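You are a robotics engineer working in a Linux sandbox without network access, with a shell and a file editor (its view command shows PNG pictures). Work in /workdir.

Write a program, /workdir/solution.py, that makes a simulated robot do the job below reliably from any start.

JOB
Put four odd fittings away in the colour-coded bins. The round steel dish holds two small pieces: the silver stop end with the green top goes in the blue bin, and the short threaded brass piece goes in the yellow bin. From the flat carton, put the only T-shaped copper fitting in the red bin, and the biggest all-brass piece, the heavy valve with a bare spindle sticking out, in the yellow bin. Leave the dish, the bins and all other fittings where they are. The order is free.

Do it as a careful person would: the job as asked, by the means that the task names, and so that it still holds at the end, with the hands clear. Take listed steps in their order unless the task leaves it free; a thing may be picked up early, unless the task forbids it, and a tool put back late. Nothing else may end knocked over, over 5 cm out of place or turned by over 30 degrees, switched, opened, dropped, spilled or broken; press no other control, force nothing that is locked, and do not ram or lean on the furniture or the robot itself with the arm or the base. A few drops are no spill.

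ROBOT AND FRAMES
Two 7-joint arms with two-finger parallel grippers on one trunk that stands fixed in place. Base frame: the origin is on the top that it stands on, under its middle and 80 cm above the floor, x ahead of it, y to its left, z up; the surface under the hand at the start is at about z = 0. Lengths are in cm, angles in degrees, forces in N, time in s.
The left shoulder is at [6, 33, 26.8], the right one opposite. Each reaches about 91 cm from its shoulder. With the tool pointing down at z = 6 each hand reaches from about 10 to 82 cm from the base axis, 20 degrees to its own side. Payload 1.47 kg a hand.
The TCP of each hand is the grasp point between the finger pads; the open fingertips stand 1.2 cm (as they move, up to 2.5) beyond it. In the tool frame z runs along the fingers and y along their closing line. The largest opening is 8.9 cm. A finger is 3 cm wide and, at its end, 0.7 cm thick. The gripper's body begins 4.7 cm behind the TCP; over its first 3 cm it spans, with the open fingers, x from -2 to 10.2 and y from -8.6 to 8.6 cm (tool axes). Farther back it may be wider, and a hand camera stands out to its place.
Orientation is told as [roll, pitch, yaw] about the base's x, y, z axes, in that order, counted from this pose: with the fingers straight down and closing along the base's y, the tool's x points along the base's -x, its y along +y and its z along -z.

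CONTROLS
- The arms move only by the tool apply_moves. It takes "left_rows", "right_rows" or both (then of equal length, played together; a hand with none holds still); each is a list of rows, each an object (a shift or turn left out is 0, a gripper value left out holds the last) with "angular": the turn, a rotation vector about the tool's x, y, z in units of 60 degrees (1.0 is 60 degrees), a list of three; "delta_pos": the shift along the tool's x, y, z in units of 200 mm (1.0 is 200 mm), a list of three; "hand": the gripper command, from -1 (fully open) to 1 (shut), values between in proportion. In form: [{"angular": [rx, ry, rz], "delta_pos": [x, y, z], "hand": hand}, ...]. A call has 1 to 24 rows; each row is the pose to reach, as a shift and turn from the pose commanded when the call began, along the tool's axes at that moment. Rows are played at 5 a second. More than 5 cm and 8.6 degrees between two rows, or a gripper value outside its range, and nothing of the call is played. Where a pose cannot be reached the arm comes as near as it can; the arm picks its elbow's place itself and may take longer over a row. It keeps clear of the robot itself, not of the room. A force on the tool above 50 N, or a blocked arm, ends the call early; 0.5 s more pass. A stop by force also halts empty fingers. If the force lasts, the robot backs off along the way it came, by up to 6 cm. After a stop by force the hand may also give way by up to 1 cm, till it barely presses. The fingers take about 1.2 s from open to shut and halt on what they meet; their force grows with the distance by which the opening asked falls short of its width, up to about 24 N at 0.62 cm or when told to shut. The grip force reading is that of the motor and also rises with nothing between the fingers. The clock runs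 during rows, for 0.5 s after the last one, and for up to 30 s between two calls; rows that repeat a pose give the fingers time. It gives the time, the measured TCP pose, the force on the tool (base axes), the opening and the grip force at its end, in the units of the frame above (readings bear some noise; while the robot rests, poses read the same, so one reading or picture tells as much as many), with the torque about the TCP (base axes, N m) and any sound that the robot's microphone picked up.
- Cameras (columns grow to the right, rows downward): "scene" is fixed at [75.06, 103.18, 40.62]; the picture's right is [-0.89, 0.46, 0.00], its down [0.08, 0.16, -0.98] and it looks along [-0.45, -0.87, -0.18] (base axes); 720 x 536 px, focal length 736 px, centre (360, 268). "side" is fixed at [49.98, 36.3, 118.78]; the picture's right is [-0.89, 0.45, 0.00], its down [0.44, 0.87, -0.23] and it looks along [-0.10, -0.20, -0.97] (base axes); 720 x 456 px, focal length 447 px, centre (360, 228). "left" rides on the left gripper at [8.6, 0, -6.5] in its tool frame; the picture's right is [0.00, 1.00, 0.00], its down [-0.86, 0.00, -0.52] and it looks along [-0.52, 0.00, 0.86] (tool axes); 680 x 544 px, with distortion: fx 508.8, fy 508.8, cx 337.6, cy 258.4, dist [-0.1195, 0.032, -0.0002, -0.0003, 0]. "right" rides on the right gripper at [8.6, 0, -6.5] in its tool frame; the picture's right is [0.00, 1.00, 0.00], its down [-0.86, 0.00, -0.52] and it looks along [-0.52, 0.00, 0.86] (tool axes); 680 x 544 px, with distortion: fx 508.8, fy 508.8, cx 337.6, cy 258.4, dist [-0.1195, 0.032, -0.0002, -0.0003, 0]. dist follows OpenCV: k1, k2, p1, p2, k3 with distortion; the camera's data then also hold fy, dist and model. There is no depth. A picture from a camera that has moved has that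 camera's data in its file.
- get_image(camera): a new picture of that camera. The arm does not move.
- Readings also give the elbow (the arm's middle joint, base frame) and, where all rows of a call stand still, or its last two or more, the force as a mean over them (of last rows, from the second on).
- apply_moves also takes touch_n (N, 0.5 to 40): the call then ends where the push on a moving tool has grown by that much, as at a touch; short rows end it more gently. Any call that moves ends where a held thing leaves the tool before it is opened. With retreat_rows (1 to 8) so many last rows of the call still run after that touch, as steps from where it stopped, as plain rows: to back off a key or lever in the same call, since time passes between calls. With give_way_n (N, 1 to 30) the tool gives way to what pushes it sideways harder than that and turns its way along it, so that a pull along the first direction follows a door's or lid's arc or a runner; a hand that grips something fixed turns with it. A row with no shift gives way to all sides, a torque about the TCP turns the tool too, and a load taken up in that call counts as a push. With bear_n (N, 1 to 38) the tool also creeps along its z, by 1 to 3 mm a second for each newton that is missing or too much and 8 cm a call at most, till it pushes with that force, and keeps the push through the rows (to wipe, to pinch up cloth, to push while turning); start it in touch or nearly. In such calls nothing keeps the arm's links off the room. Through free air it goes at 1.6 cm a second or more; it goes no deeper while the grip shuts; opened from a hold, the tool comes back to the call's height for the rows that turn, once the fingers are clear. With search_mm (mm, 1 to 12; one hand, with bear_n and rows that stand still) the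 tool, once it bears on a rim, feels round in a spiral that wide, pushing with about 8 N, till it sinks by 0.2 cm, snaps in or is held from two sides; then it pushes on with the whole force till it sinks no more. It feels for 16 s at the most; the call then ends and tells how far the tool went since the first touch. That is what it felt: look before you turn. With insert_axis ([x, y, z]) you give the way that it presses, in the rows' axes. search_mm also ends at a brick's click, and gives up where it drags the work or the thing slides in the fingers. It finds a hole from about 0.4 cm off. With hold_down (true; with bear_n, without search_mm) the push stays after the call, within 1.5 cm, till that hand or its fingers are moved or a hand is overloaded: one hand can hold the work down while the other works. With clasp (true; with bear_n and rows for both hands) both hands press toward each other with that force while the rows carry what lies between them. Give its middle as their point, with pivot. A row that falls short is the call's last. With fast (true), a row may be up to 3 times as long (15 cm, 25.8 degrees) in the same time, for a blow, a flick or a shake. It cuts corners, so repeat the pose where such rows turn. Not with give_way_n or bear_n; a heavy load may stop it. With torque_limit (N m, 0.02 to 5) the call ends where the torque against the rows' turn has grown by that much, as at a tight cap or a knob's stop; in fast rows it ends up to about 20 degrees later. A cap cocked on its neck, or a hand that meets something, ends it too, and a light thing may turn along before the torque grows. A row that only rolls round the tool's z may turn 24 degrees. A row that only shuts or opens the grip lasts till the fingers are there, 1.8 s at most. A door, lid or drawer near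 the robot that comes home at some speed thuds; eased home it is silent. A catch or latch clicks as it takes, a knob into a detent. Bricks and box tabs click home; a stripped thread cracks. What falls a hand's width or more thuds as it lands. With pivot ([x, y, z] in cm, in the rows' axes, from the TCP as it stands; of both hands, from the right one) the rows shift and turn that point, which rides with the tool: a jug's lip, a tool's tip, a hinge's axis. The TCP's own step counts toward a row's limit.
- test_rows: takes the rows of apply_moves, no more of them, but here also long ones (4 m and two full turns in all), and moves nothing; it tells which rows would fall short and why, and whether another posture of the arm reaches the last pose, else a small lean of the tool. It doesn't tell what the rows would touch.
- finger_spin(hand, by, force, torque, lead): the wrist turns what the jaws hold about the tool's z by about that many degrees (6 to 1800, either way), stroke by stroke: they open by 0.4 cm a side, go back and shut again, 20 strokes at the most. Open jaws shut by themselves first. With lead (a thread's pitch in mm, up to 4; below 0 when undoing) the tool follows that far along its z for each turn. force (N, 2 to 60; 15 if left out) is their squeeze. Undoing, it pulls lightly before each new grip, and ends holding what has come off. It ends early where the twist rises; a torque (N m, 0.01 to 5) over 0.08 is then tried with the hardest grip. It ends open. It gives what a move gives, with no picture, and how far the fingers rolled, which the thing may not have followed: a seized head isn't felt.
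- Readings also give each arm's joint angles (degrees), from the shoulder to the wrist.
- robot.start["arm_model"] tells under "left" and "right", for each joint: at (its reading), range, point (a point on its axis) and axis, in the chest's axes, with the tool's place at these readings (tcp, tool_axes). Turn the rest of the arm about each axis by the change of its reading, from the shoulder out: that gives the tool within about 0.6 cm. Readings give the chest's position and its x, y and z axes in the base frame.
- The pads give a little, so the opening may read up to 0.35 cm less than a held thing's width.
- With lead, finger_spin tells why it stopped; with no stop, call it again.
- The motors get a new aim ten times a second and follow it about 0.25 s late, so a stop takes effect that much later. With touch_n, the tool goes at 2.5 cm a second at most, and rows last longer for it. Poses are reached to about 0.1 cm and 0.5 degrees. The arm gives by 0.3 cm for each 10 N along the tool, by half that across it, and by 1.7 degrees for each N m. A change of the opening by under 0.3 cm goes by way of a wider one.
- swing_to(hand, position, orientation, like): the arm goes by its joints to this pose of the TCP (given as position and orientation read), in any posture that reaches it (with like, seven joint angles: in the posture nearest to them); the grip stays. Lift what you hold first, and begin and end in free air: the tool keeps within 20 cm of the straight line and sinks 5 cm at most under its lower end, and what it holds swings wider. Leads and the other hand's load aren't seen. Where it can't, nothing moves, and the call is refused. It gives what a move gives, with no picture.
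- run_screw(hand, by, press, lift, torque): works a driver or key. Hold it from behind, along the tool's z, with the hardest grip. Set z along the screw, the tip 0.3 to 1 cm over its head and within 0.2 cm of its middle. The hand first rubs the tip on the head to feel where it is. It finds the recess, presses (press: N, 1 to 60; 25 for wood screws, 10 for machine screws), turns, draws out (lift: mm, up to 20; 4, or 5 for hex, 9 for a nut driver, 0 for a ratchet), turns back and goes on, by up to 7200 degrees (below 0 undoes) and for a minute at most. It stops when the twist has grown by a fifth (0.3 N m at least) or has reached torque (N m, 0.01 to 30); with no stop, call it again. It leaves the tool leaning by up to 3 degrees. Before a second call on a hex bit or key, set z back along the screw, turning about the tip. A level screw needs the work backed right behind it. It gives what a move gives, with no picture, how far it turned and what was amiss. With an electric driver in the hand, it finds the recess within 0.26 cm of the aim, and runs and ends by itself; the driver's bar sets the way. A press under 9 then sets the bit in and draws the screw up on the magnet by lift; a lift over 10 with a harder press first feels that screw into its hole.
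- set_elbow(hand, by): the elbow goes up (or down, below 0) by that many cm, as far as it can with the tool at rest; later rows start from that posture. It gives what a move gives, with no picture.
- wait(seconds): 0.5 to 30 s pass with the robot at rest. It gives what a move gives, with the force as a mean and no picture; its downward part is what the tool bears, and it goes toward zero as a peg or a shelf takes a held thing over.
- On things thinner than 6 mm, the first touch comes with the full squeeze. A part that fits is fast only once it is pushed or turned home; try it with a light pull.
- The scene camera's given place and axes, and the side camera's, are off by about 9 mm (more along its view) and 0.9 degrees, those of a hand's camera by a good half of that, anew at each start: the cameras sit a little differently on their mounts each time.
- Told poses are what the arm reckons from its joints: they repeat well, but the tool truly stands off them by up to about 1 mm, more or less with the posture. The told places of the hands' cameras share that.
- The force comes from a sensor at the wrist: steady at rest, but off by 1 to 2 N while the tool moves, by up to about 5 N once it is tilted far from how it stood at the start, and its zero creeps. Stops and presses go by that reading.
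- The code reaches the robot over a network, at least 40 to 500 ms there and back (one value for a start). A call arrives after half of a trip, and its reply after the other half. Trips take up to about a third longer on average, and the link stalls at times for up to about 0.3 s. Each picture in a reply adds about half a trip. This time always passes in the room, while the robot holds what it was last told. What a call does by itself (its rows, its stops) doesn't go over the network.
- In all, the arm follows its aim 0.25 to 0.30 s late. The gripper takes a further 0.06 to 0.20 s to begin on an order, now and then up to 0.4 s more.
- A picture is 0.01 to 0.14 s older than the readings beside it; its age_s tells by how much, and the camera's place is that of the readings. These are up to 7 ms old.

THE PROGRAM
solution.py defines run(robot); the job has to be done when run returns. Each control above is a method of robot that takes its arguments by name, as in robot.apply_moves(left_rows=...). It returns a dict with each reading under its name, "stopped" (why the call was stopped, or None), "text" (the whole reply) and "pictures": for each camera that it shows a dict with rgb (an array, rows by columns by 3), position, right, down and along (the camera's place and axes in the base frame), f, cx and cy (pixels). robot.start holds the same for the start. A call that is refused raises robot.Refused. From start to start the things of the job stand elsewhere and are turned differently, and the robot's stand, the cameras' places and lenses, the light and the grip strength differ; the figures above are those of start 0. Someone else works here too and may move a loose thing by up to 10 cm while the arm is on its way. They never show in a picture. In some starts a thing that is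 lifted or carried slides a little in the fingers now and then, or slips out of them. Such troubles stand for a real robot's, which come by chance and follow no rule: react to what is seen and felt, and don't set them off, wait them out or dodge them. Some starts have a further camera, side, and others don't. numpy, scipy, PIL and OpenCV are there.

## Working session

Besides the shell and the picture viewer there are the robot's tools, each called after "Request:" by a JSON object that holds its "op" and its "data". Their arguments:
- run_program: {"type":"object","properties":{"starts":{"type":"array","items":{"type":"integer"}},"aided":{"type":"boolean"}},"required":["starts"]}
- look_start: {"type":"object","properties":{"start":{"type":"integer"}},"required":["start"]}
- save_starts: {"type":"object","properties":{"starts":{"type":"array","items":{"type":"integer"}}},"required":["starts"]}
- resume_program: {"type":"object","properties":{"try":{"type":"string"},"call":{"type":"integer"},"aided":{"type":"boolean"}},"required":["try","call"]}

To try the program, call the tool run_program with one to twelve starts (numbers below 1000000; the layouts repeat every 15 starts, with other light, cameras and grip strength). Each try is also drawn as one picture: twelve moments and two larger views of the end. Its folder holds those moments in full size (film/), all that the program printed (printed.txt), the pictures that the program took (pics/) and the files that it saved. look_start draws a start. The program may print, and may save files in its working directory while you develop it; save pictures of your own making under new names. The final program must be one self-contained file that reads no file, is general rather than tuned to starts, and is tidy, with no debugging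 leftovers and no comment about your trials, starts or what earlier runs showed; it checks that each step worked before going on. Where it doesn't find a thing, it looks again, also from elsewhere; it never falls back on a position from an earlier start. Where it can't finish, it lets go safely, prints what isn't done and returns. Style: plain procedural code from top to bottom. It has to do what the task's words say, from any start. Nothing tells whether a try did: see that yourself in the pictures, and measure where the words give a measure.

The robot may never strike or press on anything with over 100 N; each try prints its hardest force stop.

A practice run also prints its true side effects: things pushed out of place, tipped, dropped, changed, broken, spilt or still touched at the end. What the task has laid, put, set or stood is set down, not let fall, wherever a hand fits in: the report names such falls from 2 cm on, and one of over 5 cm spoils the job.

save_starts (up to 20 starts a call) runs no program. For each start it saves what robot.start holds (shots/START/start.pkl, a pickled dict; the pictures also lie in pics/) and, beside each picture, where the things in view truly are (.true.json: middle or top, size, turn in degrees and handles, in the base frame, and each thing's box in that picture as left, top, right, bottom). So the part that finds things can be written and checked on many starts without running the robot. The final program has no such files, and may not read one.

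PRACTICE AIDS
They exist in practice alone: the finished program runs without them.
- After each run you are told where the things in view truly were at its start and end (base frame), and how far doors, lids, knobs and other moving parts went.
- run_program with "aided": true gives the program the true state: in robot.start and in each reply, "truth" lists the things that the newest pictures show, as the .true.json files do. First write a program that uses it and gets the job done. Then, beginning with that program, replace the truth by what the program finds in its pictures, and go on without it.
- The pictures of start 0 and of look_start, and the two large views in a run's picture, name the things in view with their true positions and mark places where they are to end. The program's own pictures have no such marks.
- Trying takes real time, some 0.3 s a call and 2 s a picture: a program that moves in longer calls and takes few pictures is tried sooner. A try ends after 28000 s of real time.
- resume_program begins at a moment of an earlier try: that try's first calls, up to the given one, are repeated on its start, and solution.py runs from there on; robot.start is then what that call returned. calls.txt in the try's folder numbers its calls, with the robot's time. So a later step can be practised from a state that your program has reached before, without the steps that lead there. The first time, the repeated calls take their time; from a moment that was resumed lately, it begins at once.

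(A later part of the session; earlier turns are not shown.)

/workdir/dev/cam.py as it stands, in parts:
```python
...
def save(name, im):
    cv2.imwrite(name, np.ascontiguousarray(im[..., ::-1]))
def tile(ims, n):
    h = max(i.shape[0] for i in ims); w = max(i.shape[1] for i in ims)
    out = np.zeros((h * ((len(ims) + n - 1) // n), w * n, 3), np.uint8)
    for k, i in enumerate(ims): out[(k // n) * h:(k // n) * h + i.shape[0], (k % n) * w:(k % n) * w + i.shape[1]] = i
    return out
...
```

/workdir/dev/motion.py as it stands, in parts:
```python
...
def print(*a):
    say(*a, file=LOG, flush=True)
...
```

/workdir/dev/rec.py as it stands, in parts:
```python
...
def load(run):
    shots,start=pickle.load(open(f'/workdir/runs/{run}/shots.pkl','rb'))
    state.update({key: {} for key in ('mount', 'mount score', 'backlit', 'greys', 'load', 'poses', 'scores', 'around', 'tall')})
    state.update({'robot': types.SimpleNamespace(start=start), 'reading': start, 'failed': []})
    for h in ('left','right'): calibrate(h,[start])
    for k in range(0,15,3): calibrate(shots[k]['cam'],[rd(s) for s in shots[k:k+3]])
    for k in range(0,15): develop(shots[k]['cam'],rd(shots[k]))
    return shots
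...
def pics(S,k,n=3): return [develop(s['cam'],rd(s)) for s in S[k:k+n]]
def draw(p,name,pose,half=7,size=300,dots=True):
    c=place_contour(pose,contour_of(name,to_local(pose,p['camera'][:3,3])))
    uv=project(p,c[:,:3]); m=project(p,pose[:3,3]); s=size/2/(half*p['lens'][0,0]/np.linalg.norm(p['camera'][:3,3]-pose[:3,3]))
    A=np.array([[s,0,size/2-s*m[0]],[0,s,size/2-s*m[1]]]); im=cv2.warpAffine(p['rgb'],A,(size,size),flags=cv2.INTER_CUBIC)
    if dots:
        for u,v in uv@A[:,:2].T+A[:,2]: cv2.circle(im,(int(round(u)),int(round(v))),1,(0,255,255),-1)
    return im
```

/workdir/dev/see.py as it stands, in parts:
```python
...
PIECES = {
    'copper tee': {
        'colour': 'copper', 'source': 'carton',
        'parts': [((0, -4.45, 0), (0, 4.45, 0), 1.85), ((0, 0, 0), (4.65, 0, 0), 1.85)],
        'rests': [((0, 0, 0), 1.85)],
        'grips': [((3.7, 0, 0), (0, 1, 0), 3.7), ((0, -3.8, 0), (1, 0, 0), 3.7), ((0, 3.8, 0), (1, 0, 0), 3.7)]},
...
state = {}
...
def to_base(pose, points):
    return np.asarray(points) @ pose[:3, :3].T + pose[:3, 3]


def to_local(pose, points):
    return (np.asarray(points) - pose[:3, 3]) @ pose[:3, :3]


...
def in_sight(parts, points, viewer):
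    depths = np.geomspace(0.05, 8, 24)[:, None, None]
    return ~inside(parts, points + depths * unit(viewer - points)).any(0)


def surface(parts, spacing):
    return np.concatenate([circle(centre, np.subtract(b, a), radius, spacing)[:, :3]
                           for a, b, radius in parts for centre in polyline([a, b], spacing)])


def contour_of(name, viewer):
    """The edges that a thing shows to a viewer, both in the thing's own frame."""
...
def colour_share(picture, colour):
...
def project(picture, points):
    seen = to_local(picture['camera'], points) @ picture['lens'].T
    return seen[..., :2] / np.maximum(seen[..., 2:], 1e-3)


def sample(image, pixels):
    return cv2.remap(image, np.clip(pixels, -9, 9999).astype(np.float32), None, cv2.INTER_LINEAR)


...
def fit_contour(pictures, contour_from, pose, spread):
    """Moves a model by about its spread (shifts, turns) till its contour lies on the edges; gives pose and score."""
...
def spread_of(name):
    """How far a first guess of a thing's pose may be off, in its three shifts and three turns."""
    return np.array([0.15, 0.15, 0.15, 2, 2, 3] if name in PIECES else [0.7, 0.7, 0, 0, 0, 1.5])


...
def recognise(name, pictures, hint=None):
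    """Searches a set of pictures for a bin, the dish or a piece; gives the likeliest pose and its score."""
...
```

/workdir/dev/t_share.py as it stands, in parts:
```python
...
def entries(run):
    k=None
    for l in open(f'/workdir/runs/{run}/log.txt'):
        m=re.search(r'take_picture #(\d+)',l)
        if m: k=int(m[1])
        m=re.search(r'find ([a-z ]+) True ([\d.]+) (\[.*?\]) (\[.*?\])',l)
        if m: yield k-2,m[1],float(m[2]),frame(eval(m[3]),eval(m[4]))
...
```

```bash
cd /workdir; cat dev/job.py; cat dev/t_share.py; cat dev/t_all.py; cat dev/rec.py; cat dev/devtail.py
```

```text
# ---------------------------------------------------------------- room for the hands

def hand_points(width):
    """Points on the outside of a hand at this opening, in its tool frame."""
    tip, inner, knuckle = fingertip(width), width / 2, 5.3 + 0.43 * width
    quarter = np.concatenate([polyline(corners) for corners in (
        [(0, inner, tip), (1.5, inner, tip), (1.5, inner + 0.8, tip), (0, inner + 0.8, tip)],
        [(0, inner + 1.4, tip - 1), (1.5, inner + 1.4, tip - 1), (1.5, inner + 1.4, tip - 4.3),
         (0.8, inner + 2.0, tip - 4.5), (0.8, knuckle, tip - 6.8), (0.8, knuckle, tip - 8.2), (0.8, 5.2, -9)],
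        [(0, 5.2, -4.7), (2.2, 5.0, -4.7), (2.5, 4.2, -4.7), (2.5, 0, -4.7), (3.8, 0, -15), (4.2, 0, -22)],
        [(2.4, 4.8, -4.7), (3.2, 4.4, -15)])])
    box = polyline([(-3.0, 1.7, -8.2), (-5.8, 1.7, -8.2), (-5.8, 0, -8.2), (-5.8, 1.7, -8.2), (-5.8, 1.7, -12.8)])
    camera = polyline([(3.6, 0.5, -11.8), (7.2, 1.4, -8.2), (9.5, 1.4, -6.5), (9.5, 0, -6.5), (9.5, 1.4, -6.5),
                       (11.2, 1.4, -8.6)])
    half = np.concatenate([quarter, quarter * [-1, 1, 1], box, camera])
    return np.concatenate([half, half * [1, -1, 1]])


def bin_walls():
    """Points along the top of a bin's walls, in its own frame."""
    rims = [[(-x, y - 1.1, BIN_RIM), (-x, y, BIN_RIM), (back, y, BIN_RIM), (back, -y, BIN_RIM), (-x, -y, BIN_RIM),
             (-x, 1.1 - y, BIN_RIM)] for x, y, back in ((11.9, 7.5, 11.9), (11.7, 7.3, 11.1), (11.5, 7.1, 10.4))]
    lips = [[(x, -7.1, BIN_LIP), (x, 7.1, BIN_LIP)] for x in (-11.75, -11.45, -11.15)]
    return np.concatenate([polyline(corners, 0.1) for corners in rims + lips])


def bin_at(place):
    """The colour of the bin that a place lies in or over, or None."""
    for colour in BINS:
        if colour in state['poses'] and (np.abs(to_local(state['poses'][colour], place)[:2]) < (11.2, 7)).all():
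            return colour
    return None


def obstacles(points):
    """These points with the tall things of the wide views added, and with each bin's walls as its model has them."""
    points, walls = np.concatenate([points, *state['tall'].values()]), []
    for pose in (state['poses'][colour] for colour in BINS if colour in state['poses']):
        x, y, z = to_local(pose, points).T
        beyond = np.maximum(np.abs(x) - 11.3, np.abs(y) - 7.1)
        points = points[(np.abs(beyond) > 1.3) | (z > BIN_RIM + 2)]
        walls.append(to_base(pose, bin_walls()))
    return np.concatenate([points, *walls])


def map_index(points):
    x, y, z = np.rint(np.transpose(points) / CELL).astype(int)
    return (x * MAP_CELLS + y) * MAP_LEVELS + np.clip(z, 0, MAP_LEVELS - 1)


def room_map(points):
    """The distance to the nearest obstacle on a grid around the origin; each point is solid down to the bench."""
    index = np.clip(np.rint(points[:, :2] / CELL).astype(int) + MAP_CELLS // 2, 0, MAP_CELLS - 1)
    heights = np.full((MAP_CELLS, MAP_CELLS), -1.0)
    heights[0, 0] = 0
    np.maximum.at(heights, tuple(index.T), points[:, 2])
    free = CELL * np.arange(MAP_LEVELS) > heights[..., None]
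    return ndimage.distance_transform_edt(free, CELL).astype(np.float32)


def room_for(body, shifts, distances):
    """The room that a body has at each level shift; the more of it is cramped, the lower, down to below zero."""
    middle = CELL * (MAP_CELLS // 2) * np.array([1, 1, 0])
    gaps = distances.take(map_index(shifts)[:, None] + map_index(body + middle))
    return np.minimum(gaps.min(1), 1.2) - 0.01 * np.maximum(0.6 - gaps, 0).sum(1)


def clear_height(hand, track):
    """The height from which a hand and its load pass over all known things along a track."""
    points = obstacles(np.empty((0, 3)))
    hang = np.linalg.norm(state['load'].get(hand, [(0, 0, 2.5)]), axis=1).max()
    distance = cKDTree(polyline([track[0], *track], 1)[:, :2]).query(points[:, :2])[0]
    needed = points[:, 2] + np.interp(distance, (9, 13, 15), (hang + 2.5, -2, -40))
    return min(needed.max(initial=BIN_RIM + hang + 2.5), TRAVEL_HEIGHT)


# ---------------------------------------------------------------- moving the hands

def shoulder(hand):
    start = state['robot'].start
    return np.add(start['chest position'], start['arm_model'][hand]['point'][0])


def bearing(hand, place):
    return heading(np.subtract(place[:2], shoulder(hand)[:2]))


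def wrist_turn(hand, pose):
    return pose[5] - bearing(hand, pose) + 180


def hand_pose(hand, place, yaw, tilt=TILT):
    """A hand's pose, with the yaw wound so that the last joint stays within its range."""
    pose = np.array([*place, 0, tilt, yaw], float)
    pose[5] -= 360 * round(wrist_turn(hand, pose) / 360)
    return pose


def present_pose(hand):
    reading = state['reading']
    pose = np.array([*reading[hand + '_position'], *reading[hand + '_orientation']], float)
    joint = reading[hand + '_joint angles'][6] * (1 if hand == 'left' else -1)
    pose[5] -= 360 * round((wrist_turn(hand, pose) - joint) / 360)
    return pose


def raised(pose, by):
    return pose + (0, 0, by, 0, 0, 0)


def at_least(pose, height):
    return raised(pose, max(height - pose[2], 0))


def drawback(hand, pose):
    """What speaks against a pose: a cramped or stretched arm, a wrist near its limit, failures in the same pose."""
    span = np.linalg.norm(to_base(tool_at(pose), (0, 0, -25)) - shoulder(hand))
    failures = sum(np.abs((pose - failed) / (1, 1, 3, 9, 9, 15)).max() < 1.2 for failed in state['failed'])
    return max(21 - span, span - 64, 0) / 5 + max(abs(wrist_turn(hand, pose)) - 150, 0) / 50 + 0.5 * failures


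def route(hand, start, goal):
    """Poses that lead up, across and down to a goal, bent away from the arm's own column."""
    line = np.linspace(start, goal, 6)
    offsets = line[:, :2] - shoulder(hand)[:2]
    radii = np.linalg.norm(offsets, axis=1)
    radii[1:-1] = np.maximum(radii[1:-1], min(max(radii[0], radii[-1]), 26))
    line[:, :2] = shoulder(hand)[:2] + unit(offsets) * radii[:, None]
    height = clear_height(hand, line[:, :3])
    line[:, 2] = np.linspace(max(start[2], height), max(goal[2], height), 6)
    return [*line, goal]


def path_marks(path, step, angle):
    """Counts along a path in steps, each of at most this length and angle."""
    changes = np.diff(path, axis=0)
    lengths = np.maximum(np.linalg.norm(changes[:, :3], axis=1) / step, np.linalg.norm(changes[:, 3:], axis=1) / angle)
    return np.concatenate([[0], np.cumsum(lengths + 1e-6)])


def rows_along(hand, path, marks, where):
    poses = np.column_stack([np.interp(where, marks, column) for column in path.T])
    changes = [np.linalg.solve(tool_frame(hand, state['reading']), tool_at(pose)) for pose in poses]
    rows = [{'delta_pos': (change[:3, 3] / 20).tolist(),
             'angular': (Rotation.from_matrix(change[:3, :3]).as_rotvec(degrees=True) / 60).tolist()} for change in changes]
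    return {hand + '_rows': rows}, poses[-1]


def reachable(hand, poses):
    path = np.array([present_pose(hand), *poses])
    marks = path_marks(path, 60, 70)
    rows, _ = rows_along(hand, path, marks, marks[1:])
    try:
        return 'every row is in reach' in state['robot'].test_rows(**rows)['text']
    except state['robot'].Refused:
        return False


def move(hand, poses, step=4.0, **options):
    """Moves a hand through poses, easing in and out; tells whether it got there."""
    path = np.array([present_pose(hand), *poses])
    marks = path_marks(path, step, 7.5)
    legs = int(marks[-1] // 21.5) + 1
    count = int(np.ceil(marks[-1] / legs)) + 2
    speeds = np.minimum(np.minimum(np.arange(1, count + 1), np.arange(count, 0, -1)), 3)
    for leg in range(legs):
        rows, end = rows_along(hand, path, marks, (leg + np.cumsum(speeds) / speeds.sum()) * marks[-1] / legs)
        state['reading'] = state['robot'].apply_moves(**rows, **options)
        if state['reading']['stopped'] or np.abs(tool_frame(hand, state['reading']) - tool_at(end)).max() > 0.8:
            return False
    return True


def set_opening(hand, width):
    """Asks for an opening, and gives the one that the fingers come to."""
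    command = float(np.clip(1 - 2 * width / FULL_OPENING, -1, 1))
    state['reading'] = state['robot'].apply_moves(**{hand + '_rows': [{'hand': command}] * 2})
    return state['reading'][hand + '_gripper_width']


def staging(hand, pose):
    """A high pose in easy reach, in the same direction from the shoulder and turned alike."""
    offset = pose[:2] - shoulder(hand)[:2]
    place = shoulder(hand)[:2] + unit(offset) * np.clip(np.linalg.norm(offset), 28, 42)
    return np.array([*place, TRAVEL_HEIGHT, 0, pose[4], pose[5]])


def swing(hand, goal):
    """Rises, then swings high over everything to a goal's staging pose, where the arm has its elbow up."""
    here = present_pose(hand)
    if here[2] < TRAVEL_HEIGHT - 3:
        move(hand, route(hand, here, staging(hand, here)))
    if present_pose(hand)[2] < TRAVEL_HEIGHT - 3:
        move(hand, [at_least(present_pose(hand), TRAVEL_HEIGHT)])
    if present_pose(hand)[2] < TRAVEL_HEIGHT - 5:
        return False
    pose, side = staging(hand, goal), 1 if hand == 'left' else -1
    like = [-side * bearing(hand, pose), -30, 0, 130, 0, 70, side * wrist_turn(hand, pose)]
    try:
        state['reading'] = state['robot'].swing_to(hand=hand, position=pose[:3].tolist(), like=np.array(like).tolist(),
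                                                   orientation=((pose[3:] + 180) % 360 - 180).tolist())
    except state['robot'].Refused:
        return False
    return not state['reading']['stopped']


def park(hand):
    goal = hand_pose(hand, (*PARKING[hand], TRAVEL_HEIGHT), -90)
    if np.abs(present_pose(hand)[:3] - goal[:3]).max() > 3:
        swing(hand, goal)


def other(hand):
    return 'left' if hand == 'right' else 'right'


def travel(hand, goal, onward=()):
    """Takes a hand to a pose, with the other hand out of its way, if it can reach the onward poses from there too."""
    park(other(hand))
    way = route(hand, present_pose(hand), goal)
    is_near = np.abs((present_pose(hand) - goal) / (15, 15, 30, 20, 20, 50)).max() < 1
    if not (is_near and reachable(hand, [*way, *onward])):
        if not swing(hand, goal):
            return False
        way = route(hand, present_pose(hand), goal)
        if not reachable(hand, [*way, *onward]):
            return False
    return move(hand, way)


# ---------------------------------------------------------------- looking for things

def take_picture(hand):
    return {**state['reading'], **state['robot'].get_image(camera=hand)}


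def look(hand, pose, base):
    """Takes three pictures from the corners of a triangle; gives them and the points in space that they show."""
    readings = [take_picture(hand)]
    for side in (0.5, -0.5):
        if move(hand, [pose + (*to_base(frame(turn=(0, 0, pose[5])), (0.87 * base, side * base, 0)), 0, 0, 0)]):
            readings.append(take_picture(hand))
    if state['reading'][hand + '_gripper_width'] > FULL_OPENING - 0.2:
        calibrate(hand, readings)
    pictures = [develop(hand, reading) for reading in readings]
    points = relief(pictures, np.arange(-0.6, pose[2] - 7, base / 12))
    for column in (shoulder('left'), shoulder('right')):
        points = points[np.linalg.norm(points[:, :2] - column[:2], axis=1) > 11]
    return pictures, points


def survey(station):
    """Takes the wide view from a station and notes the tall things in it; gives the pictures."""
    hand, x, y, yaw = station
    pose = hand_pose(hand, (x, y, TRAVEL_HEIGHT + 2), yaw)
    if hand in state['load'] or not travel(hand, pose):
        hand = other(hand)
        pose = hand_pose(hand, pose[:3], yaw)
        if not travel(hand, pose):
            return []
    pictures, points = look(hand, pose, 5)
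    state['tall'][station] = points[points[:, 2] > BIN_RIM + 1.5]
    return pictures


def first_survey():
    """Notes where each thing seems to be, from the wide views."""
    for station in STATIONS[:FIRST_STATIONS]:
        pictures = survey(station)
        for name in (*BINS, 'dish', *(name for name in PIECES if not is_small(name))):
            best = state['scores'].get(name, LIKELY)
            if pictures and best < (SURE if name in PIECES else PLAIN):
                pose, score = recognise(name, pictures)
                if score > best:
                    state['poses'][name], state['scores'][name] = pose, score


def close_views(hand, name, lead):
    """Poses that aim a hand's camera at a thing, best first; for a piece in a bin, from over the bin's middle line."""
    distance, yaws = (35, heading(lead[:, 0]) + np.array([-90, 90])) if name in BINS else (25, range(0, 360, 30))
    mount, colour, options = state['mount'][hand], bin_at(lead[:3, 3]) if name in PIECES else None, []
    for yaw in yaws:
        view, shift = hand_pose(hand, lead[:3, 3], yaw), np.zeros(3)
        view[:3] = to_base(tool_at(view), -mount[:3, 3] - distance * mount[:3, 2])
        if colour:
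            x, y, _ = to_local(state['poses'][colour], to_base(tool_at(view), mount[:3, 3]))
            shift = state['poses'][colour][:3, :3] @ (min(7 - x, 0), -y, 0)
        view[:3] += shift
        view = at_least(view, clear_height(hand, [view[:3]]))
        cost = drawback(hand, view) + np.linalg.norm(shift) / 10 + abs(view[5] - present_pose(hand)[5]) / 1000
        options.append((cost, view))
    return [view for cost, view in sorted(options, key=lambda option: option[0]) if cost < 2.5]


def look_closely(first_hand, name, lead):
    """Looks at a place from near by; gives the pictures and the points in space, or nothing if it is out of reach."""
    for hand in (first_hand, other(first_hand)):
        for view in close_views(hand, name, lead)[:3]:
            if travel(hand, view):
                if hand not in state['load']:
                    set_opening(hand, FULL_OPENING)
                return look(hand, view, 3)
    return [], None


def leads(name):
    """Things to look at in search of a thing, as (name, pose), the likeliest first; the last come from new wide views."""
    landmark = 'dish' if is_small(name) else name
    known = [(thing, state['poses'][thing]) for thing in dict.fromkeys((name, landmark)) if thing in state['poses']]
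    yield from known
    for angle in np.radians(range(0, 360, 90)) if known and name in PIECES else ():
        yield None, frame((11 * np.cos(angle), 11 * np.sin(angle), 0)) @ known[0][1]
    for station in STATIONS:
        pictures = survey(station)
        pose, score = recognise(landmark, pictures) if pictures else (None, 0)
        if score > (LIKELY if landmark in PIECES else PLAIN):
            yield landmark, pose


def note(name, pose, score, picture, points):
    """Notes a thing's pose and the points around it: without a piece's own, and with what a load may hide in a bin."""
    if name in PIECES:
        own = project(picture, to_base(pose, surface(PIECES[name]['parts'], 0.1)))
        points = points[cKDTree(own).query(project(picture, points))[0] > 7]
< truncated lines 327-374 >
... hand_points(width + 2 * gap)))
                rooms.append((min(room_for(body, np.zeros((1, 3)), distances)[0], gap + 0.1) + 0.01 * gap, width + 2 * gap))
            room, opening = max(rooms)
            turn = abs(grasp[5] - present_pose(hand)[5])
            options.append((room - drawback(hand, grasp) - abs(tilt - TILT) / 60 - turn / 2000, grasp, width, opening))
    return sorted(options, key=lambda option: -option[0])


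def bin_room(colour):
    points = state['around'][colour]
    pieces = [to_base(pose, surface(PIECES[name]['parts'], 0.2)) for name, pose in state['poses'].items()
              if name in PIECES and bin_at(pose[:3, 3]) == colour]
    points = np.concatenate([points[points[:, 2] > BIN_FLOOR + 1], *pieces]) + (0, 0, 0.4)
    return room_map(to_local(state['poses'][colour], obstacles(points)))


def put_options(hand, colour, grasp, width, load, distances):
    """Poses in which a hand sets its load on a bin's floor, as (merit, pose), best first."""
    box, outside = state['poses'][colour], np.concatenate([hand_points(width + 1), load])
    shifts = np.mgrid[-7:6.1:1, -5.5:5.6:CELL, 0:1].reshape(3, -1).T
    options = []
    for side, askew, lean in product((-90, 90), (0, -12, 12), (0, 5)):
        body = to_base(tool_at([0, 0, 0, 0, grasp[4] + lean, side + askew]), outside)
        lift = (0, 0, BIN_FLOOR - body[:, 2].min())
        merits = np.minimum(room_for(body + lift, shifts, distances), 0.9) - 0.004 * shifts[:, 0]
        for best in np.argsort(-merits)[:12]:
            pose = hand_pose(hand, to_base(box, shifts[best] + lift), heading(box[:, 0]) + side + askew, grasp[4] + lean)
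            turn = abs(wrist_turn(hand, pose) - wrist_turn(hand, grasp))
            options.append((merits[best] - drawback(hand, pose) - lean / 50 - abs(askew) / 400 - turn / 1000, pose))
    return sorted(options, key=lambda option: -option[0])


def plans(hand, name, colour):
    """The best few ways to take a piece to its bin."""
    shape, distances = to_base(state['poses'][name], surface(PIECES[name]['parts'], 0.7)), bin_room(colour)
    found = []
    for merit, grasp, width, opening in grasp_options(hand, name)[:14]:
        load = to_local(tool_at(grasp), shape)
        put_merit, put = put_options(hand, colour, grasp, width, load, distances)[0]
        found.append({'merit': merit + put_merit + min(merit, put_merit), 'hand': hand, 'piece': state['poses'][name],
                      'grasp': grasp, 'width': width, 'opening': opening, 'load': load, 'put': put})
    return sorted(found, key=lambda plan: -plan['merit'])[:5]


# ---------------------------------------------------------------- the job

def is_holding(hand, name):
    """Squeezes to see whether the piece is still there; if not, notes the ground below as the place to look."""
    if set_opening(hand, 0) > 1.2:
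        return True
    print(f'The {name} is out of the fingers; looking for it again.')
    state['poses'][name] = frame((*present_pose(hand)[:2], CARTON_TOP))
    state['load'].pop(hand, None)
    return False


def let_go(hand, name, plan):
    """Opens the fingers a little, notes where that leaves the piece, and rises straight up."""
    here = present_pose(hand)
    state['poses'][name] = tool_at(here) @ np.linalg.solve(tool_at(plan['grasp']), plan['piece'])
    state['load'].pop(hand, None)
    set_opening(hand, max(state['reading'][hand + '_gripper_width'], plan['width']) + 1.0)
    move(hand, [at_least(here, clear_height(hand, [here[:3]]))], step=2)


def approach(hand, name, colour):
    """Takes a hand over a piece, by the best plan that it can reach throughout; gives that plan, or None."""
    for plan in plans(hand, name, colour):
        grasp = plan['grasp']
        set_opening(hand, plan['opening'])
        if travel(hand, raised(grasp, 6), [grasp, *route(hand, grasp, plan['put'])]):
            return plan
        state['failed'].append(grasp)
    return None


def pick_up(hand, name, plan, check_first):
    """Goes down, grips the piece and lifts it a little; tells whether it is held."""
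    grasp = plan['grasp']
    if check_first and not is_still_there(hand, name):
        print(f'The {name} does not show where it was; looking again.')
        return False
    move(hand, [grasp], step=1, touch_n=5)
    if present_pose(hand)[2] > grasp[2] + 0.6 or abs(set_opening(hand, 0) - plan['width']) > 0.6:
        print(f'The fingers did not close on the {name}.')
        state['failed'].append(grasp)
        set_opening(hand, plan['opening'])
        return False
    state['load'][hand] = plan['load']
    move(hand, [raised(grasp, 4)], step=1.5)
    return is_holding(hand, name)


def lower(hand, pose):
    """Goes straight down to a pose till the load touches; gives how far above the pose that was."""
    if move(hand, [raised(pose, 1)], step=2, touch_n=5):
        move(hand, [raised(pose, -1)], step=0.3, touch_n=3)
    return present_pose(hand)[2] - pose[2]


def set_down(hand, name, colour, plan):
    """Carries the held piece to its bin and sets it on the floor there, or else back where it was."""
    put, check_first, allowed = plan['put'], True, 1.2
    for _ in range(4):
        way = route(hand, present_pose(hand), put)
        is_over = reachable(hand, way) and move(hand, way[:-1], step=3)
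        if not is_holding(hand, name):
            return
        if not (is_over or travel(hand, way[-2], [put])):
            state['failed'].append(put)
        elif check_first and not is_still_there(hand, colour):
            print(f'The {colour} bin does not show where it was; looking again.')
        elif lower(hand, put) < allowed:
            let_go(hand, name, plan)
            return
        else:
            print(f'The {name} met something above the floor of the {colour} bin.')
            state['failed'].append(put)
            allowed += 1.5
        before = state['poses'][colour]
        if not is_holding(hand, name) or not find(hand, colour):
            break
        check_first = np.abs(state['poses'][colour] - before).max() > 0.5
        put = put_options(hand, colour, plan['grasp'], plan['width'], plan['load'], bin_room(colour))[0][1]
    if hand in state['load']:
        travel(hand, raised(plan['grasp'], 6))
        lower(hand, plan['grasp'])
        let_go(hand, name, plan)


def put_away(name, colour):
    """Does one piece's part of the job; tells whether the piece was seen in its bin afterwards."""
    places = [state['poses'][thing][:3, 3] for thing in (colour, name) if thing in state['poses']]
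    hand = min(PARKING, key=lambda hand: max((np.linalg.norm(place - shoulder(hand)) for place in places), default=0))
    if not find(hand, colour):
        return False
    for attempt in range(ATTEMPTS + 1):
        before = state['poses'].get(name)
        if not find(hand, name):
            return False
        if bin_at(state['poses'][name][:3, 3]) == colour:
            return True
        if attempt < ATTEMPTS:
            check_first = attempt == 0 or np.abs(state['poses'][name] - before).max() > 0.5
            plan = approach(hand, name, colour) or approach(other(hand), name, colour)
            if plan and pick_up(plan['hand'], name, plan, check_first):
                set_down(plan['hand'], name, colour, plan)
    return False


def run(robot):
    state.update({key: {} for key in ('mount', 'mount score', 'backlit', 'greys', 'load', 'poses', 'scores', 'around', 'tall')})
    state.update({'robot': robot, 'reading': robot.start, 'failed': []})
    for hand in PARKING:
        calibrate(hand, [robot.start])
    first_survey()
    for name, colour in JOBS:
        if put_away(name, colour):
            print(f'The {name} is in the {colour} bin.')
        else:
            print(f'Not done: the {name} is not in the {colour} bin.')
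    for hand in PARKING:
        park(hand)
from rec import *
import re,glob
cv2.setNumThreads(1)
def entries(run):
    k=None
    for l in open(f'/workdir/runs/{run}/log.txt'):
        m=re.search(r'take_picture #(\d+)',l)
        if m: k=int(m[1])
        m=re.search(r'find ([a-z ]+) True ([\d.]+) (\[.*?\]) (\[.*?\])',l)
        if m: yield k-2,m[1],float(m[2]),frame(eval(m[3]),eval(m[4]))
if __name__=='__main__':
  ims=[]
  for run in sys.argv[1:]:
    S=load(run); out=[]; state['poses']['dish']=recognise('dish',pics(S,9))[0]
    for k,name,sc,pose in entries(run):
        if name!='stop end': continue
        P=pics(S,k); p,e=fit_contour(P,lambda v:contour_of(name,v),pose,spread_of(name)); p,t=fit(name,P,pose,spread_of(name))
        out.append(f'old {sc:.2f} edges {e:.2f} total {t:.2f}')
        if pose[1,3]>40: ims.append(draw(P[0],name,p,half=3,size=120,dots=False))
    print(run,' | '.join(out))
  save('v.png',tile(ims,12))
from rec import *
import re
cv2.setNumThreads(1)
KEY={'stop end':'press stop end','threaded piece':'brass nipple','brass valve':'gate valve','copper tee':'copper tee'}
def views(run):
    k=None; hint=None
    for l in open(f'/workdir/runs/{run}/log.txt'):
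        m=re.search(r'take_picture #(\d+)',l)
        if m: k=int(m[1])
        m=re.search(r'recognise (stop end|threaded piece|brass valve|copper tee) ([\d.]+)',l)
        if m and k>14: yield k-2,m[1],float(m[2])
out=[]
for run in sys.argv[2:]:
    S=load(run); state['poses']['dish']=recognise('dish',pics(S,9))[0]
    for k,name,old in views(run):
        if name.split()[0][:2] not in sys.argv[1]: continue
        if not all('cam' in s for s in S[k:k+3]): continue
        P=pics(S,k); pose,sc=recognise(name,P)
        t=np.array(S[k+2]['truth'][KEY[name]][0]); tol=1 if is_small(name) else 2.6
        F=[(s,p) for p,s in state['fits']]
        true=max([s for s,p in F if np.linalg.norm(p[:3,3]-t)<tol],default=0)
        fs,fp=max([(s,p) for s,p in F if np.linalg.norm(p[:3,3]-t)>tol+0.7],default=(0,np.eye(4)),key=lambda f:f[0])
        uv=project(P[0],t); vis=0<uv[0]<680 and 0<uv[1]<544
        print(run[4:],k,name[:4],'old %.2f true %.2f'%(old,true),'vis' if vis else '---',np.round(t).astype(int).tolist(),'false %.2f'%fs,np.round(fp[:3,3],1).tolist(),int(np.degrees(np.arccos(fp[2,2].clip(-1,1)))),flush=True)
import pickle, types, numpy as np, cv2, sys, time
from cam import save, tile
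import whole
from whole import *
def load(run):
    shots,start=pickle.load(open(f'/workdir/runs/{run}/shots.pkl','rb'))
    state.update({key: {} for key in ('mount', 'mount score', 'backlit', 'greys', 'load', 'poses', 'scores', 'around', 'tall')})
    state.update({'robot': types.SimpleNamespace(start=start), 'reading': start, 'failed': []})
    for h in ('left','right'): calibrate(h,[start])
    for k in range(0,15,3): calibrate(shots[k]['cam'],[rd(s) for s in shots[k:k+3]])
    for k in range(0,15): develop(shots[k]['cam'],rd(shots[k]))
    return shots
def rd(s):
    if 'png' in s['pic']: s['pic']['rgb']=cv2.imdecode(s['pic'].pop('png'),1)
    return dict(s['reading'],pictures={s['cam']:s['pic']})
def pics(S,k,n=3): return [develop(s['cam'],rd(s)) for s in S[k:k+n]]
def draw(p,name,pose,half=7,size=300,dots=True):
    c=place_contour(pose,contour_of(name,to_local(pose,p['camera'][:3,3])))
    uv=project(p,c[:,:3]); m=project(p,pose[:3,3]); s=size/2/(half*p['lens'][0,0]/np.linalg.norm(p['camera'][:3,3]-pose[:3,3]))
    A=np.array([[s,0,size/2-s*m[0]],[0,s,size/2-s*m[1]]]); im=cv2.warpAffine(p['rgb'],A,(size,size),flags=cv2.INTER_CUBIC)
    if dots:
        for u,v in uv@A[:,:2].T+A[:,2]: cv2.circle(im,(int(round(u)),int(round(v))),1,(0,255,255),-1)
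    return im


import pickle, time
_log = open('log.txt', 'w')
_shots, _last = [], {}
def _say(*a): print(*a, file=_log, flush=True)
def _r(v, n=1): return np.round(np.asarray(v, float), n).tolist()
def _watch(r):
    for t in r.get('truth', []):
        if 'size' not in t: continue
        key = t['name']
        if key == 'parts bin': key = 'red' if t['centre'][1] < 26 else 'yellow' if t['centre'][1] < 43 else 'blue'
        elif key not in ('copper tee', 'gate valve', 'brass nipple', 'press stop end', 'steel parts dish'): continue
        now = (t['centre'], t['yaw'], t['tilt'])
        if key in _last and (np.linalg.norm(np.subtract(now[0], _last[key][0])) > 0.15 or abs(now[1] - _last[key][1]) > 2): _say('      truth', key, now)
        _last[key] = now
def _wrap(name, show):
    inner = globals()[name]
    def outer(*a, **k):
        out = inner(*a, **k)
        text = show(out, *a, **k)
        if text: _say(f"{state['reading']['t']:6.1f} cpu{time.process_time():4.0f} {name}", text)
        return out
    globals()[name] = outer
def _arm(hand):
    r = state['reading']
    return f"{hand} {_r(present_pose(hand))} w={r[hand + '_gripper_width']} gf={r[hand + '_gripper_force']} F={r[hand + '_wrist_force']} J={np.round(r[hand + '_joint angles']).astype(int).tolist()} " + (r['stopped'] or '')[:70] + ''.join(f' {k}: {v}' for k, v in r.items() if 'sound' in k or 'hear' in k)
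def _pose(p): return 'None' if p is None else f"{_r(p[:3, 3], 2)} {_r(Rotation.from_matrix(p[:3, :3]).as_euler('xyz', degrees=True), 0)}"
def _keep(out, hand):
    _watch(out); p = dict(out['pictures'][hand]); p['png'] = cv2.imencode('.jpg', p.pop('rgb'), [1, 97])[1]
    _shots.append(dict(cam=hand, pic=p, truth=dict(_last), reading={k: v for k, v in out.items() if k not in ('pictures', 'truth', 'text')}))
    return f'#{len(_shots) - 1}'
_wrap('take_picture', _keep)
_wrap('move', lambda out, hand, poses, *a, **k: f"{out} {k or ''} " + _arm(hand))
_wrap('swing', lambda out, hand, goal: f"{out} " + _arm(hand))
_wrap('set_opening', lambda out, hand, w: f"{w:.1f} -> {out} {state['reading']['stopped'] or ''}")
_wrap('reachable', lambda out, hand, poses: '' if out else f"NO {hand} {_r(poses[-1])}")
_wrap('calibrate', lambda out, hand, _: f"{hand} {state['mount score'][hand]:.2f} {_r(state['mount'][hand][:3, 3], 2)}")
_wrap('recognise', lambda out, name, *_: f"{name} {out[1]:.2f} {_pose(out[0])} rival {max([f[1] for f in state['fits'] if out[0] is not None and np.linalg.norm(f[0][:3, 3] - out[0][:3, 3]) > 1.5] + [0]):.2f}")
_wrap('find', lambda out, hand, name: f"{name} {out} " + (f"{state['scores'][name]:.2f} {_pose(state['poses'][name])} n={len(state['around'][name])}" if out else ''))
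_wrap('is_still_there', lambda out, hand, name: f"{name} {out} {state['fit'][1]:.2f}/{state['scores'][name]:.2f} {_pose(state['fit'][0])}")
_wrap('fit', lambda out, *a: state.__setitem__('fit', out))
_wrap('plans', lambda out, hand, name, colour: (_shots.append(dict(plan=name, state=pickle.dumps({k: v for k, v in state.items() if k in ('poses', 'around', 'tall', 'failed', 'load')}))), name + ''.join(f"\n        {p['merit']:.2f} grasp {_r(p['grasp'])} open {p['opening']:.1f} put {_r(p['put'])}" for p in out[:3]))[1])
_wrap('lower', lambda out, *a: f'{out:.2f}')
_run = run
def run(robot):
    _watch(robot.start); _say('start', _last)
    try:
        _run(robot)
    finally:
        _say('end', _last); pickle.dump((_shots, robot.start), open('shots.pkl', 'wb'))
```

```bash
cd /workdir; sed -n 322,378p dev/job.py; diff <(sed -n 1,520p dev/solution_014_dev.py) dev/see.py | head -150
```

```text
def note(name, pose, score, picture, points):
    """Notes a thing's pose and the points around it: without a piece's own, and with what a load may hide in a bin."""
    if name in PIECES:
        own = project(picture, to_base(pose, surface(PIECES[name]['parts'], 0.1)))
        points = points[cKDTree(own).query(project(picture, points))[0] > 7]
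    elif state['load'] and name in state['around']:
        earlier = to_local(state['poses'][name], state['around'][name])
        points = np.concatenate([points, to_base(pose, earlier[(np.abs(earlier) < (11, 7, BIN_LIP)).all(1)])])
    state['poses'][name], state['scores'][name], state['around'][name] = pose, score, points


def find(hand, name):
    """Looks till a thing is recognised in the middle of a close view; tells whether it was."""
    for thing, lead in leads(name):
        for _ in range(3):
            pictures, points = look_closely(hand, name, lead)
            pose, score = recognise(name, pictures, lead if thing == name else None) if pictures else (None, 0)
            if score < LIKELY:
                break
            if np.linalg.norm(pose[:2, 3] - lead[:2, 3]) < 5:
                if score < SURE and (name, bin_at(pose[:3, 3])) not in JOBS:
                    break
                note(name, pose, score, pictures[0], points)
                return True
            thing, lead = name, pose
    return False


def is_still_there(hand, name):
    """Checks in one new picture that a thing has stayed where it was found."""
    known = state['poses'][name]
    pose, score = fit(name, [develop(hand, take_picture(hand))], known, 0.6 * spread_of(name))
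    return score > 0.68 * state['scores'][name] and np.linalg.norm(pose[:3, 3] - known[:3, 3]) < 0.6


# ---------------------------------------------------------------- planning

def grasp_options(hand, name):
    """Ways to grip a piece as (merit, pose, width, opening), best first."""
    pose = state['poses'][name]
    ground = underside(name, pose)
    points, origin = state['around'][name], frame((*pose[:2, 3], 0))
    distances = room_map(to_local(origin, obstacles(points[points[:, 2] > ground + 0.7] + (0, 0, 0.4))))
    options = []
    for point, way, width in PIECES[name]['grips']:
        closing = pose[:3, :3] @ way
        for side, tilt in product((-90, 90), (TILT, TILT - 7, TILT + 6)) if abs(closing[2]) < 0.2 else ():
            grasp = hand_pose(hand, to_base(pose, point), heading(closing) + side, tilt)
            grasp[:3] = to_base(tool_at(grasp), (0, 0, 0.9 - fingertip(width)))
            grasp[2] += max(0, ground + 0.3 - to_base(tool_at(grasp), hand_points(width))[:, 2].min())
            rooms = []
            for gap in (0.9, 0.65, 0.4):
                body = to_local(origin, to_base(tool_at(grasp), hand_points(width + 2 * gap)))
                rooms.append((min(room_for(body, np.zeros((1, 3)), distances)[0], gap + 0.1) + 0.01 * gap, width + 2 * gap))
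            room, opening = max(rooms)
            turn = abs(grasp[5] - present_pose(hand)[5])
            options.append((room - drawback(hand, grasp) - abs(tilt - TILT) / 60 - turn / 2000, grasp, width, opening))
17c17
< COLOURS = {'copper': (2, 27, 0.2), 'brass': (28, 68, 0.15), 'olive': (25, 100, 0.08),
---
> COLOURS = {'copper': (2, 27, 0.2), 'brass': (28, 68, 0.15), 'brass to green': (28, 170, 0.1),
45,48c45,49
<         'colour': 'olive', 'source': 'dish', 'plain parts': 2,
<         'parts': [((0, 0, -1.65), (0, 0, -0.7), 1.3), ((0, 0, -0.7), (0, 0, 1.62), 1.1), ((0, 0, 1.5), (0, 0, 1.65), 0.7)],
<         'rests': [((0, 0, 0), 1.65), ((85, 0, 0), 1.2), ((180, 0, 0), 1.65)],
<         'grips': [((0, 0, 0), (0, 0, 1), 3.3)] + [((0, 0, 0.9), way, 2.2) for way in AROUND]},
---
>         'colour': 'brass to green', 'source': 'dish', 'plain parts': 1,
>         'parts': [((0, 0, -0.5), (0, 0, 1.65), 1.06), ((0, 0, -1.65), (0, 0, -1.37), 1.05),
>                   ((0, 0, -1.37), (0, 0, -0.5), 1.3), ((0, 0, 1.55), (0, 0, 1.68), 0.7)],
>         'rests': [((0, 0, 0), 1.65), ((95, 0, 0), 1.3), ((180, 0, 0), 1.65)],
>         'grips': [((0, 0, 0), (0, 0, 1), 3.3)] + [((0, 0, 0.9), way, 2.4) for way in AROUND]},
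383a385,391
> def can_rest(name, pose):
>     """A piece is neither sunk into the ground nor where another one is; only a large one may lie on top of things."""
>     gap = underside(name, pose) - (DISH_FLOOR if is_in_dish(pose[:3, 3]) else BENCH)
>     others = [state['poses'][thing][:3, 3] for thing in PIECES if thing != name and thing in state['poses']]
>     return -0.7 < gap < (1 if is_small(name) else 9) and all(np.linalg.norm(pose[:3, 3] - o) > 1.8 for o in others)
> 
> 
389c397
<     if name in PIECES and underside(name, pose) < (DISH_FLOOR if is_in_dish(pose[:3, 3]) else BENCH) - 0.7:
---
>     if name in PIECES and not can_rest(name, pose):
393,398c401,404
<         points = tinted_points(name, to_local(pose, picture['camera'][:3, 3]))
<         if len(points):
<             pixels = project(picture, to_base(pose, points))[None]
<             seen = sample(picture['clear'], pixels).sum() + 1
<             shares.append(sample(colour_share(picture, colour_of(name)), pixels).sum() / seen)
<     return pose, score * min(1, max(shares, default=0.28) / 0.4)
---
>         pixels = project(picture, to_base(pose, tinted_points(name, to_local(pose, picture['camera'][:3, 3]))))[None]
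>         seen = sample(picture['clear'], pixels).sum() + 1
>         shares.append(sample(colour_share(picture, colour_of(name)), pixels).sum() / seen)
>     return pose, score * min(1, max(shares) / 0.4)
494,520d499
< 
< 
< # ---------------------------------------------------------------- room for the hands
< 
< def hand_points(width):
<     """Points on the outside of a hand at this opening, in its tool frame."""
<     tip, inner, knuckle = fingertip(width), width / 2, 5.3 + 0.43 * width
<     quarter = np.concatenate([polyline(corners) for corners in (
<         [(0, inner, tip), (1.5, inner, tip), (1.5, inner + 0.8, tip), (0, inner + 0.8, tip)],
<         [(0, inner + 1.4, tip - 1), (1.5, inner + 1.4, tip - 1), (1.5, inner + 1.4, tip - 4.3),
<          (0.8, inner + 2.0, tip - 4.5), (0.8, knuckle, tip - 6.8), (0.8, knuckle, tip - 8.2), (0.8, 5.2, -9)],
<         [(0, 5.2, -4.7), (2.2, 5.0, -4.7), (2.5, 4.2, -4.7), (2.5, 0, -4.7), (3.8, 0, -15), (4.2, 0, -22)],
<         [(2.4, 4.8, -4.7), (3.2, 4.4, -15)])])
<     box = polyline([(-3.0, 1.7, -8.2), (-5.8, 1.7, -8.2), (-5.8, 0, -8.2), (-5.8, 1.7, -8.2), (-5.8, 1.7, -12.8)])
<     camera = polyline([(3.6, 0.5, -11.8), (7.2, 1.4, -8.2), (9.5, 1.4, -6.5), (9.5, 0, -6.5), (9.5, 1.4, -6.5),
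<                        (11.2, 1.4, -8.6)])
<     half = np.concatenate([quarter, quarter * [-1, 1, 1], box, camera])
<     return np.concatenate([half, half * [1, -1, 1]])
< 
< 
< def bin_walls():
<     """Points along the top of a bin's walls, in its own frame."""
<     rims = [[(-x, y - 1.1, BIN_RIM), (-x, y, BIN_RIM), (back, y, BIN_RIM), (back, -y, BIN_RIM), (-x, -y, BIN_RIM),
<              (-x, 1.1 - y, BIN_RIM)] for x, y, back in ((11.9, 7.5, 11.9), (11.7, 7.3, 11.1), (11.5, 7.1, 10.4))]
<     lips = [[(x, -7.1, BIN_LIP), (x, 7.1, BIN_LIP)] for x in (-11.75, -11.45, -11.15)]
<     return np.concatenate([polyline(corners, 0.1) for corners in rims + lips])
< 
```

```bash
cd /workdir/dev; ls ../runs | tail -40; cat t_v.py; cat t_se.py | head -40
```

```text
007_start1
007_start8
008_start15
008_start17
008_start18
008_start19
008_start20
008_start21
008_start22
008_start24
008_start25
008_start26
008_start27
008_start29
009_start18
009_start20
010_start30
010_start34
011_start30
012_start31
012_start32
012_start33
013_start35
013_start36
013_start37
013_start38
013_start39
013_start40
014_start101
014_start202
014_start303
014_start404
014_start505
014_start606
014_start707
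014_start808
015_start41
015_start42
015_start43
015_start44
from rec import *
cv2.setNumThreads(1)
def show(name,P,hint=None):
    t=time.time(); pose,sc=recognise(name,P,hint)
    riv=sorted([(round(float(f[1]),2),np.round(f[0][:3,3],1).tolist()) for f in state['fits'] if pose is not None and np.linalg.norm(f[0][:3,3]-pose[:3,3])>0.8])[::-1][:2]
    print(name,'%.2f'%sc,None if pose is None else (np.round(pose[:3,3],2),np.round(Rotation.from_matrix(pose[:3,:3]).as_euler('xyz',degrees=True))),riv,'%.0fs'%(time.time()-t),flush=True)
NAMES=dict(n='threaded piece',s='stop end',v='brass valve',t='copper tee',r='red',y='yellow',b='blue',d='dish')
S=load(sys.argv[1])
for a in sys.argv[2:]:
    print(sys.argv[1][4:],a[1:],end=' '); show(NAMES[a[0]],pics(S,int(a[1:])))
from rec import *
cv2.setNumThreads(1)
cases=[('015_start41',20,(13.4,15.5,2.7),(96,0,73)),('015_start41',26,(13.4,15.5,2.7),(96,0,73)),('015_start43',41,(22,18.9,1.7),(180,0,0)),('015_start44',20,(25.9,19.2,1.7),(96,0,-73)),('015_start41',15,(9.5,16.8,3.05),(0,0,0)),('014_start404',None,(46.5,55.8,2.1),(0,0,0))]
C=[]
for run,k,pl,tu in cases:
    S=load(run)
    if k is None:
        from t_share import entries
        k=[e[0] for e in entries(run) if e[1]=='stop end'][-1]
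    C.append([pics(S,k),frame(pl,tu)])
def setp(q):
    r0,z0,r1,z1,r2,z2,r3=q
    PIECES['stop end']['parts']=[((0,0,z1),(0,0,z2),r2),((0,0,-1.65),(0,0,z0),r0),((0,0,z0),(0,0,z1),r1),((0,0,1.5),(0,0,1.65),r3)]
def ev(P,pose,sp=1): return fit_contour(P,lambda v:contour_of('stop end',v),pose,sp*spread_of('stop end'))
q=np.array([1.05,-1.3,1.3,-0.6,1.08,1.62,0.7]); setp(q)
for c in C:
    if abs(c[1][2,2])<0.5:
        c[1]=max((ev(c[0],frame(c[1][:3,3],(96,0,y))) for y in range(0,360,20)),key=lambda f:f[1])[0]
def total(q):
    setp(q); return [ev(*c,0.7)[1] for c in C]
best=total(q); print(np.round(best,2))
for it in range(2):
    for i in range(7):
        for d in (-0.07,0.07):
            t=q.copy(); t[i]+=d*(1 if it==0 else 0.5); s=total(t)
            if sum(s)>sum(best): q,best=t,s
    print(np.round(q,2),np.round(best,2))
setp(q); ims=[]
for c in C:
    p=ev(*c)[0]; ims.append(draw(c[0][0],'stop end',p,half=3,size=200)); print(np.round(p[:3,3],2),np.round(Rotation.from_matrix(p[:3,:3]).as_euler('xyz',degrees=True)))
save('v.png',tile(ims,6))
```

```bash
cd /workdir/dev; nproc; cat > t_parts.py <<'EOF'
from rec import *
from t_share import entries
cv2.setNumThreads(1)
def shares(P,pose):
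    parts=PIECES['stop end']['parts']; out=[]
    for i in range(4):
        row=[]
        for p in P:
            pts=surface(parts[i:i+1],0.2); pts=pts[in_sight(parts,pts,to_local(pose,p['camera'][:3,3]))]
            if len(pts)==0: row.append((0,0)); continue
            px=project(p,to_base(pose,pts))[None]
            row.append((sample(colour_share(p,'brass to green'),px).sum()/(sample(p['clear'],px).sum()+1),len(pts)))
        out.append(max(row))
    return ' '.join('%.2f(%3d)'%o for o in out)
ims=[]
for run in sys.argv[1:]:
    S=load(run); state['poses']['dish']=recognise('dish',pics(S,9))[0]
    for k,name,sc,pose in entries(run):
        if name!='stop end': continue
        P=pics(S,k); p,e=fit_contour(P,lambda v:contour_of(name,v),pose,spread_of(name))
        print(run,k,np.round(p[:3,3]).astype(int),'tilt %3d'%np.degrees(np.arccos(p[2,2].clip(-1,1))),'edges %.2f'%e,shares(P,p),flush=True)
        ims.append(draw(P[0],name,p,half=2.5,size=150,dots=False))
save('v.png',tile(ims,8))
EOF
python t_parts.py 014_start101 014_start202 014_start303 014_start404 014_start505 014_start606 014_start707 014_start808 013_start35 013_start39 013_start40 015_start42
```

```text
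2
014_start101 15 [10 17  3] tilt   0 edges 0.51 0.36(218) 0.00(  0) 0.18(127) 0.96( 25)
014_start101 21 [38 54  2] tilt   4 edges 0.33 0.43(212) 0.00(  0) 0.01( 88) 0.96( 25)
014_start202 15 [10 17  3] tilt   0 edges 0.47 0.57( 74) 0.00(  0) 0.35(125) 0.96( 25)
014_start202 21 [39 51  2] tilt   0 edges 0.34 0.59(210) 0.00(  0) 0.00(130) 0.96( 25)
014_start303 15 [10 17  3] tilt   0 edges 0.51 0.41(210) 0.00(  0) 0.57(129) 0.96( 25)
014_start303 21 [53 54  2] tilt   0 edges 0.39 0.31(210) 0.00(  0) 0.00(134) 0.96( 25)
014_start404 15 [10 17  3] tilt   0 edges 0.50 0.22(219) 0.00(  0) 0.19(129) 0.96( 25)
014_start404 21 [46 56  2] tilt   3 edges 0.33 0.56(189) 0.00(  0) 0.00(126) 0.96( 25)
014_start505 15 [ 9 17  3] tilt   0 edges 0.50 0.27(218) 0.00(  0) 0.03(130) 0.96( 25)
014_start505 24 [43 61  2] tilt   1 edges 0.33 0.36(172) 0.00(  0) 0.00(133) 0.96( 25)
014_start606 15 [ 9 17  3] tilt   0 edges 0.54 0.35( 67) 0.00(  0) 0.30(125) 0.96( 25)
014_start606 21 [43 58  2] tilt   3 edges 0.35 0.37(190) 0.00(  0) 0.03(131) 0.96( 25)
014_start707 15 [ 9 17  3] tilt   0 edges 0.54 0.34(217) 0.00(  0) 0.17(130) 0.96( 25)
014_start707 21 [43 49  2] tilt   0 edges 0.39 0.40(219) 0.00(  0) 0.00(134) 0.96( 25)
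014_start808 15 [ 9 17  3] tilt   0 edges 0.53 0.34(212) 0.00(  0) 0.23( 77) 0.96( 25)
014_start808 21 [41 53  2] tilt   0 edges 0.42 0.33(210) 0.00(  0) 0.00(133) 0.96( 25)
013_start35 15 [10 17  3] tilt   0 edges 0.50 0.42( 72) 0.00(  0) 0.38(127) 0.96( 25)
013_start35 20 [10 17  3] tilt   0 edges 0.52 0.33(214) 0.00(  0) 0.17(130) 0.96( 25)
013_start39 15 [ 5 17  3] tilt   0 edges 0.54 0.36(236) 0.00(  0) 0.51(133) 0.96( 25)
013_start39 21 [43 59  2] tilt   2 edges 0.34 0.24(219) 0.00(  0) 0.00(137) 0.69( 25)
013_start40 15 [10 17  3] tilt   0 edges 0.49 0.36(218) 0.00(  0) 0.47(128) 0.96( 25)
013_start40 24 [43 61  2] tilt   2 edges 0.28 0.12(212) 0.00(  0) 0.01(136) 0.93( 25)
015_start42 15 [ 5 17  3] tilt   0 edges 0.49 0.28(202) 0.00(  0) 0.31(133) 0.96( 25)
015_start42 20 [ 4 17  3] tilt   0 edges 0.53 0.58(198) 0.00(  0) 0.37(131) 0.96( 25)
015_start42 26 [17 48  2] tilt   0 edges 0.38 0.60(201) 0.00(  0) 0.00(135) 0.96( 25)
```

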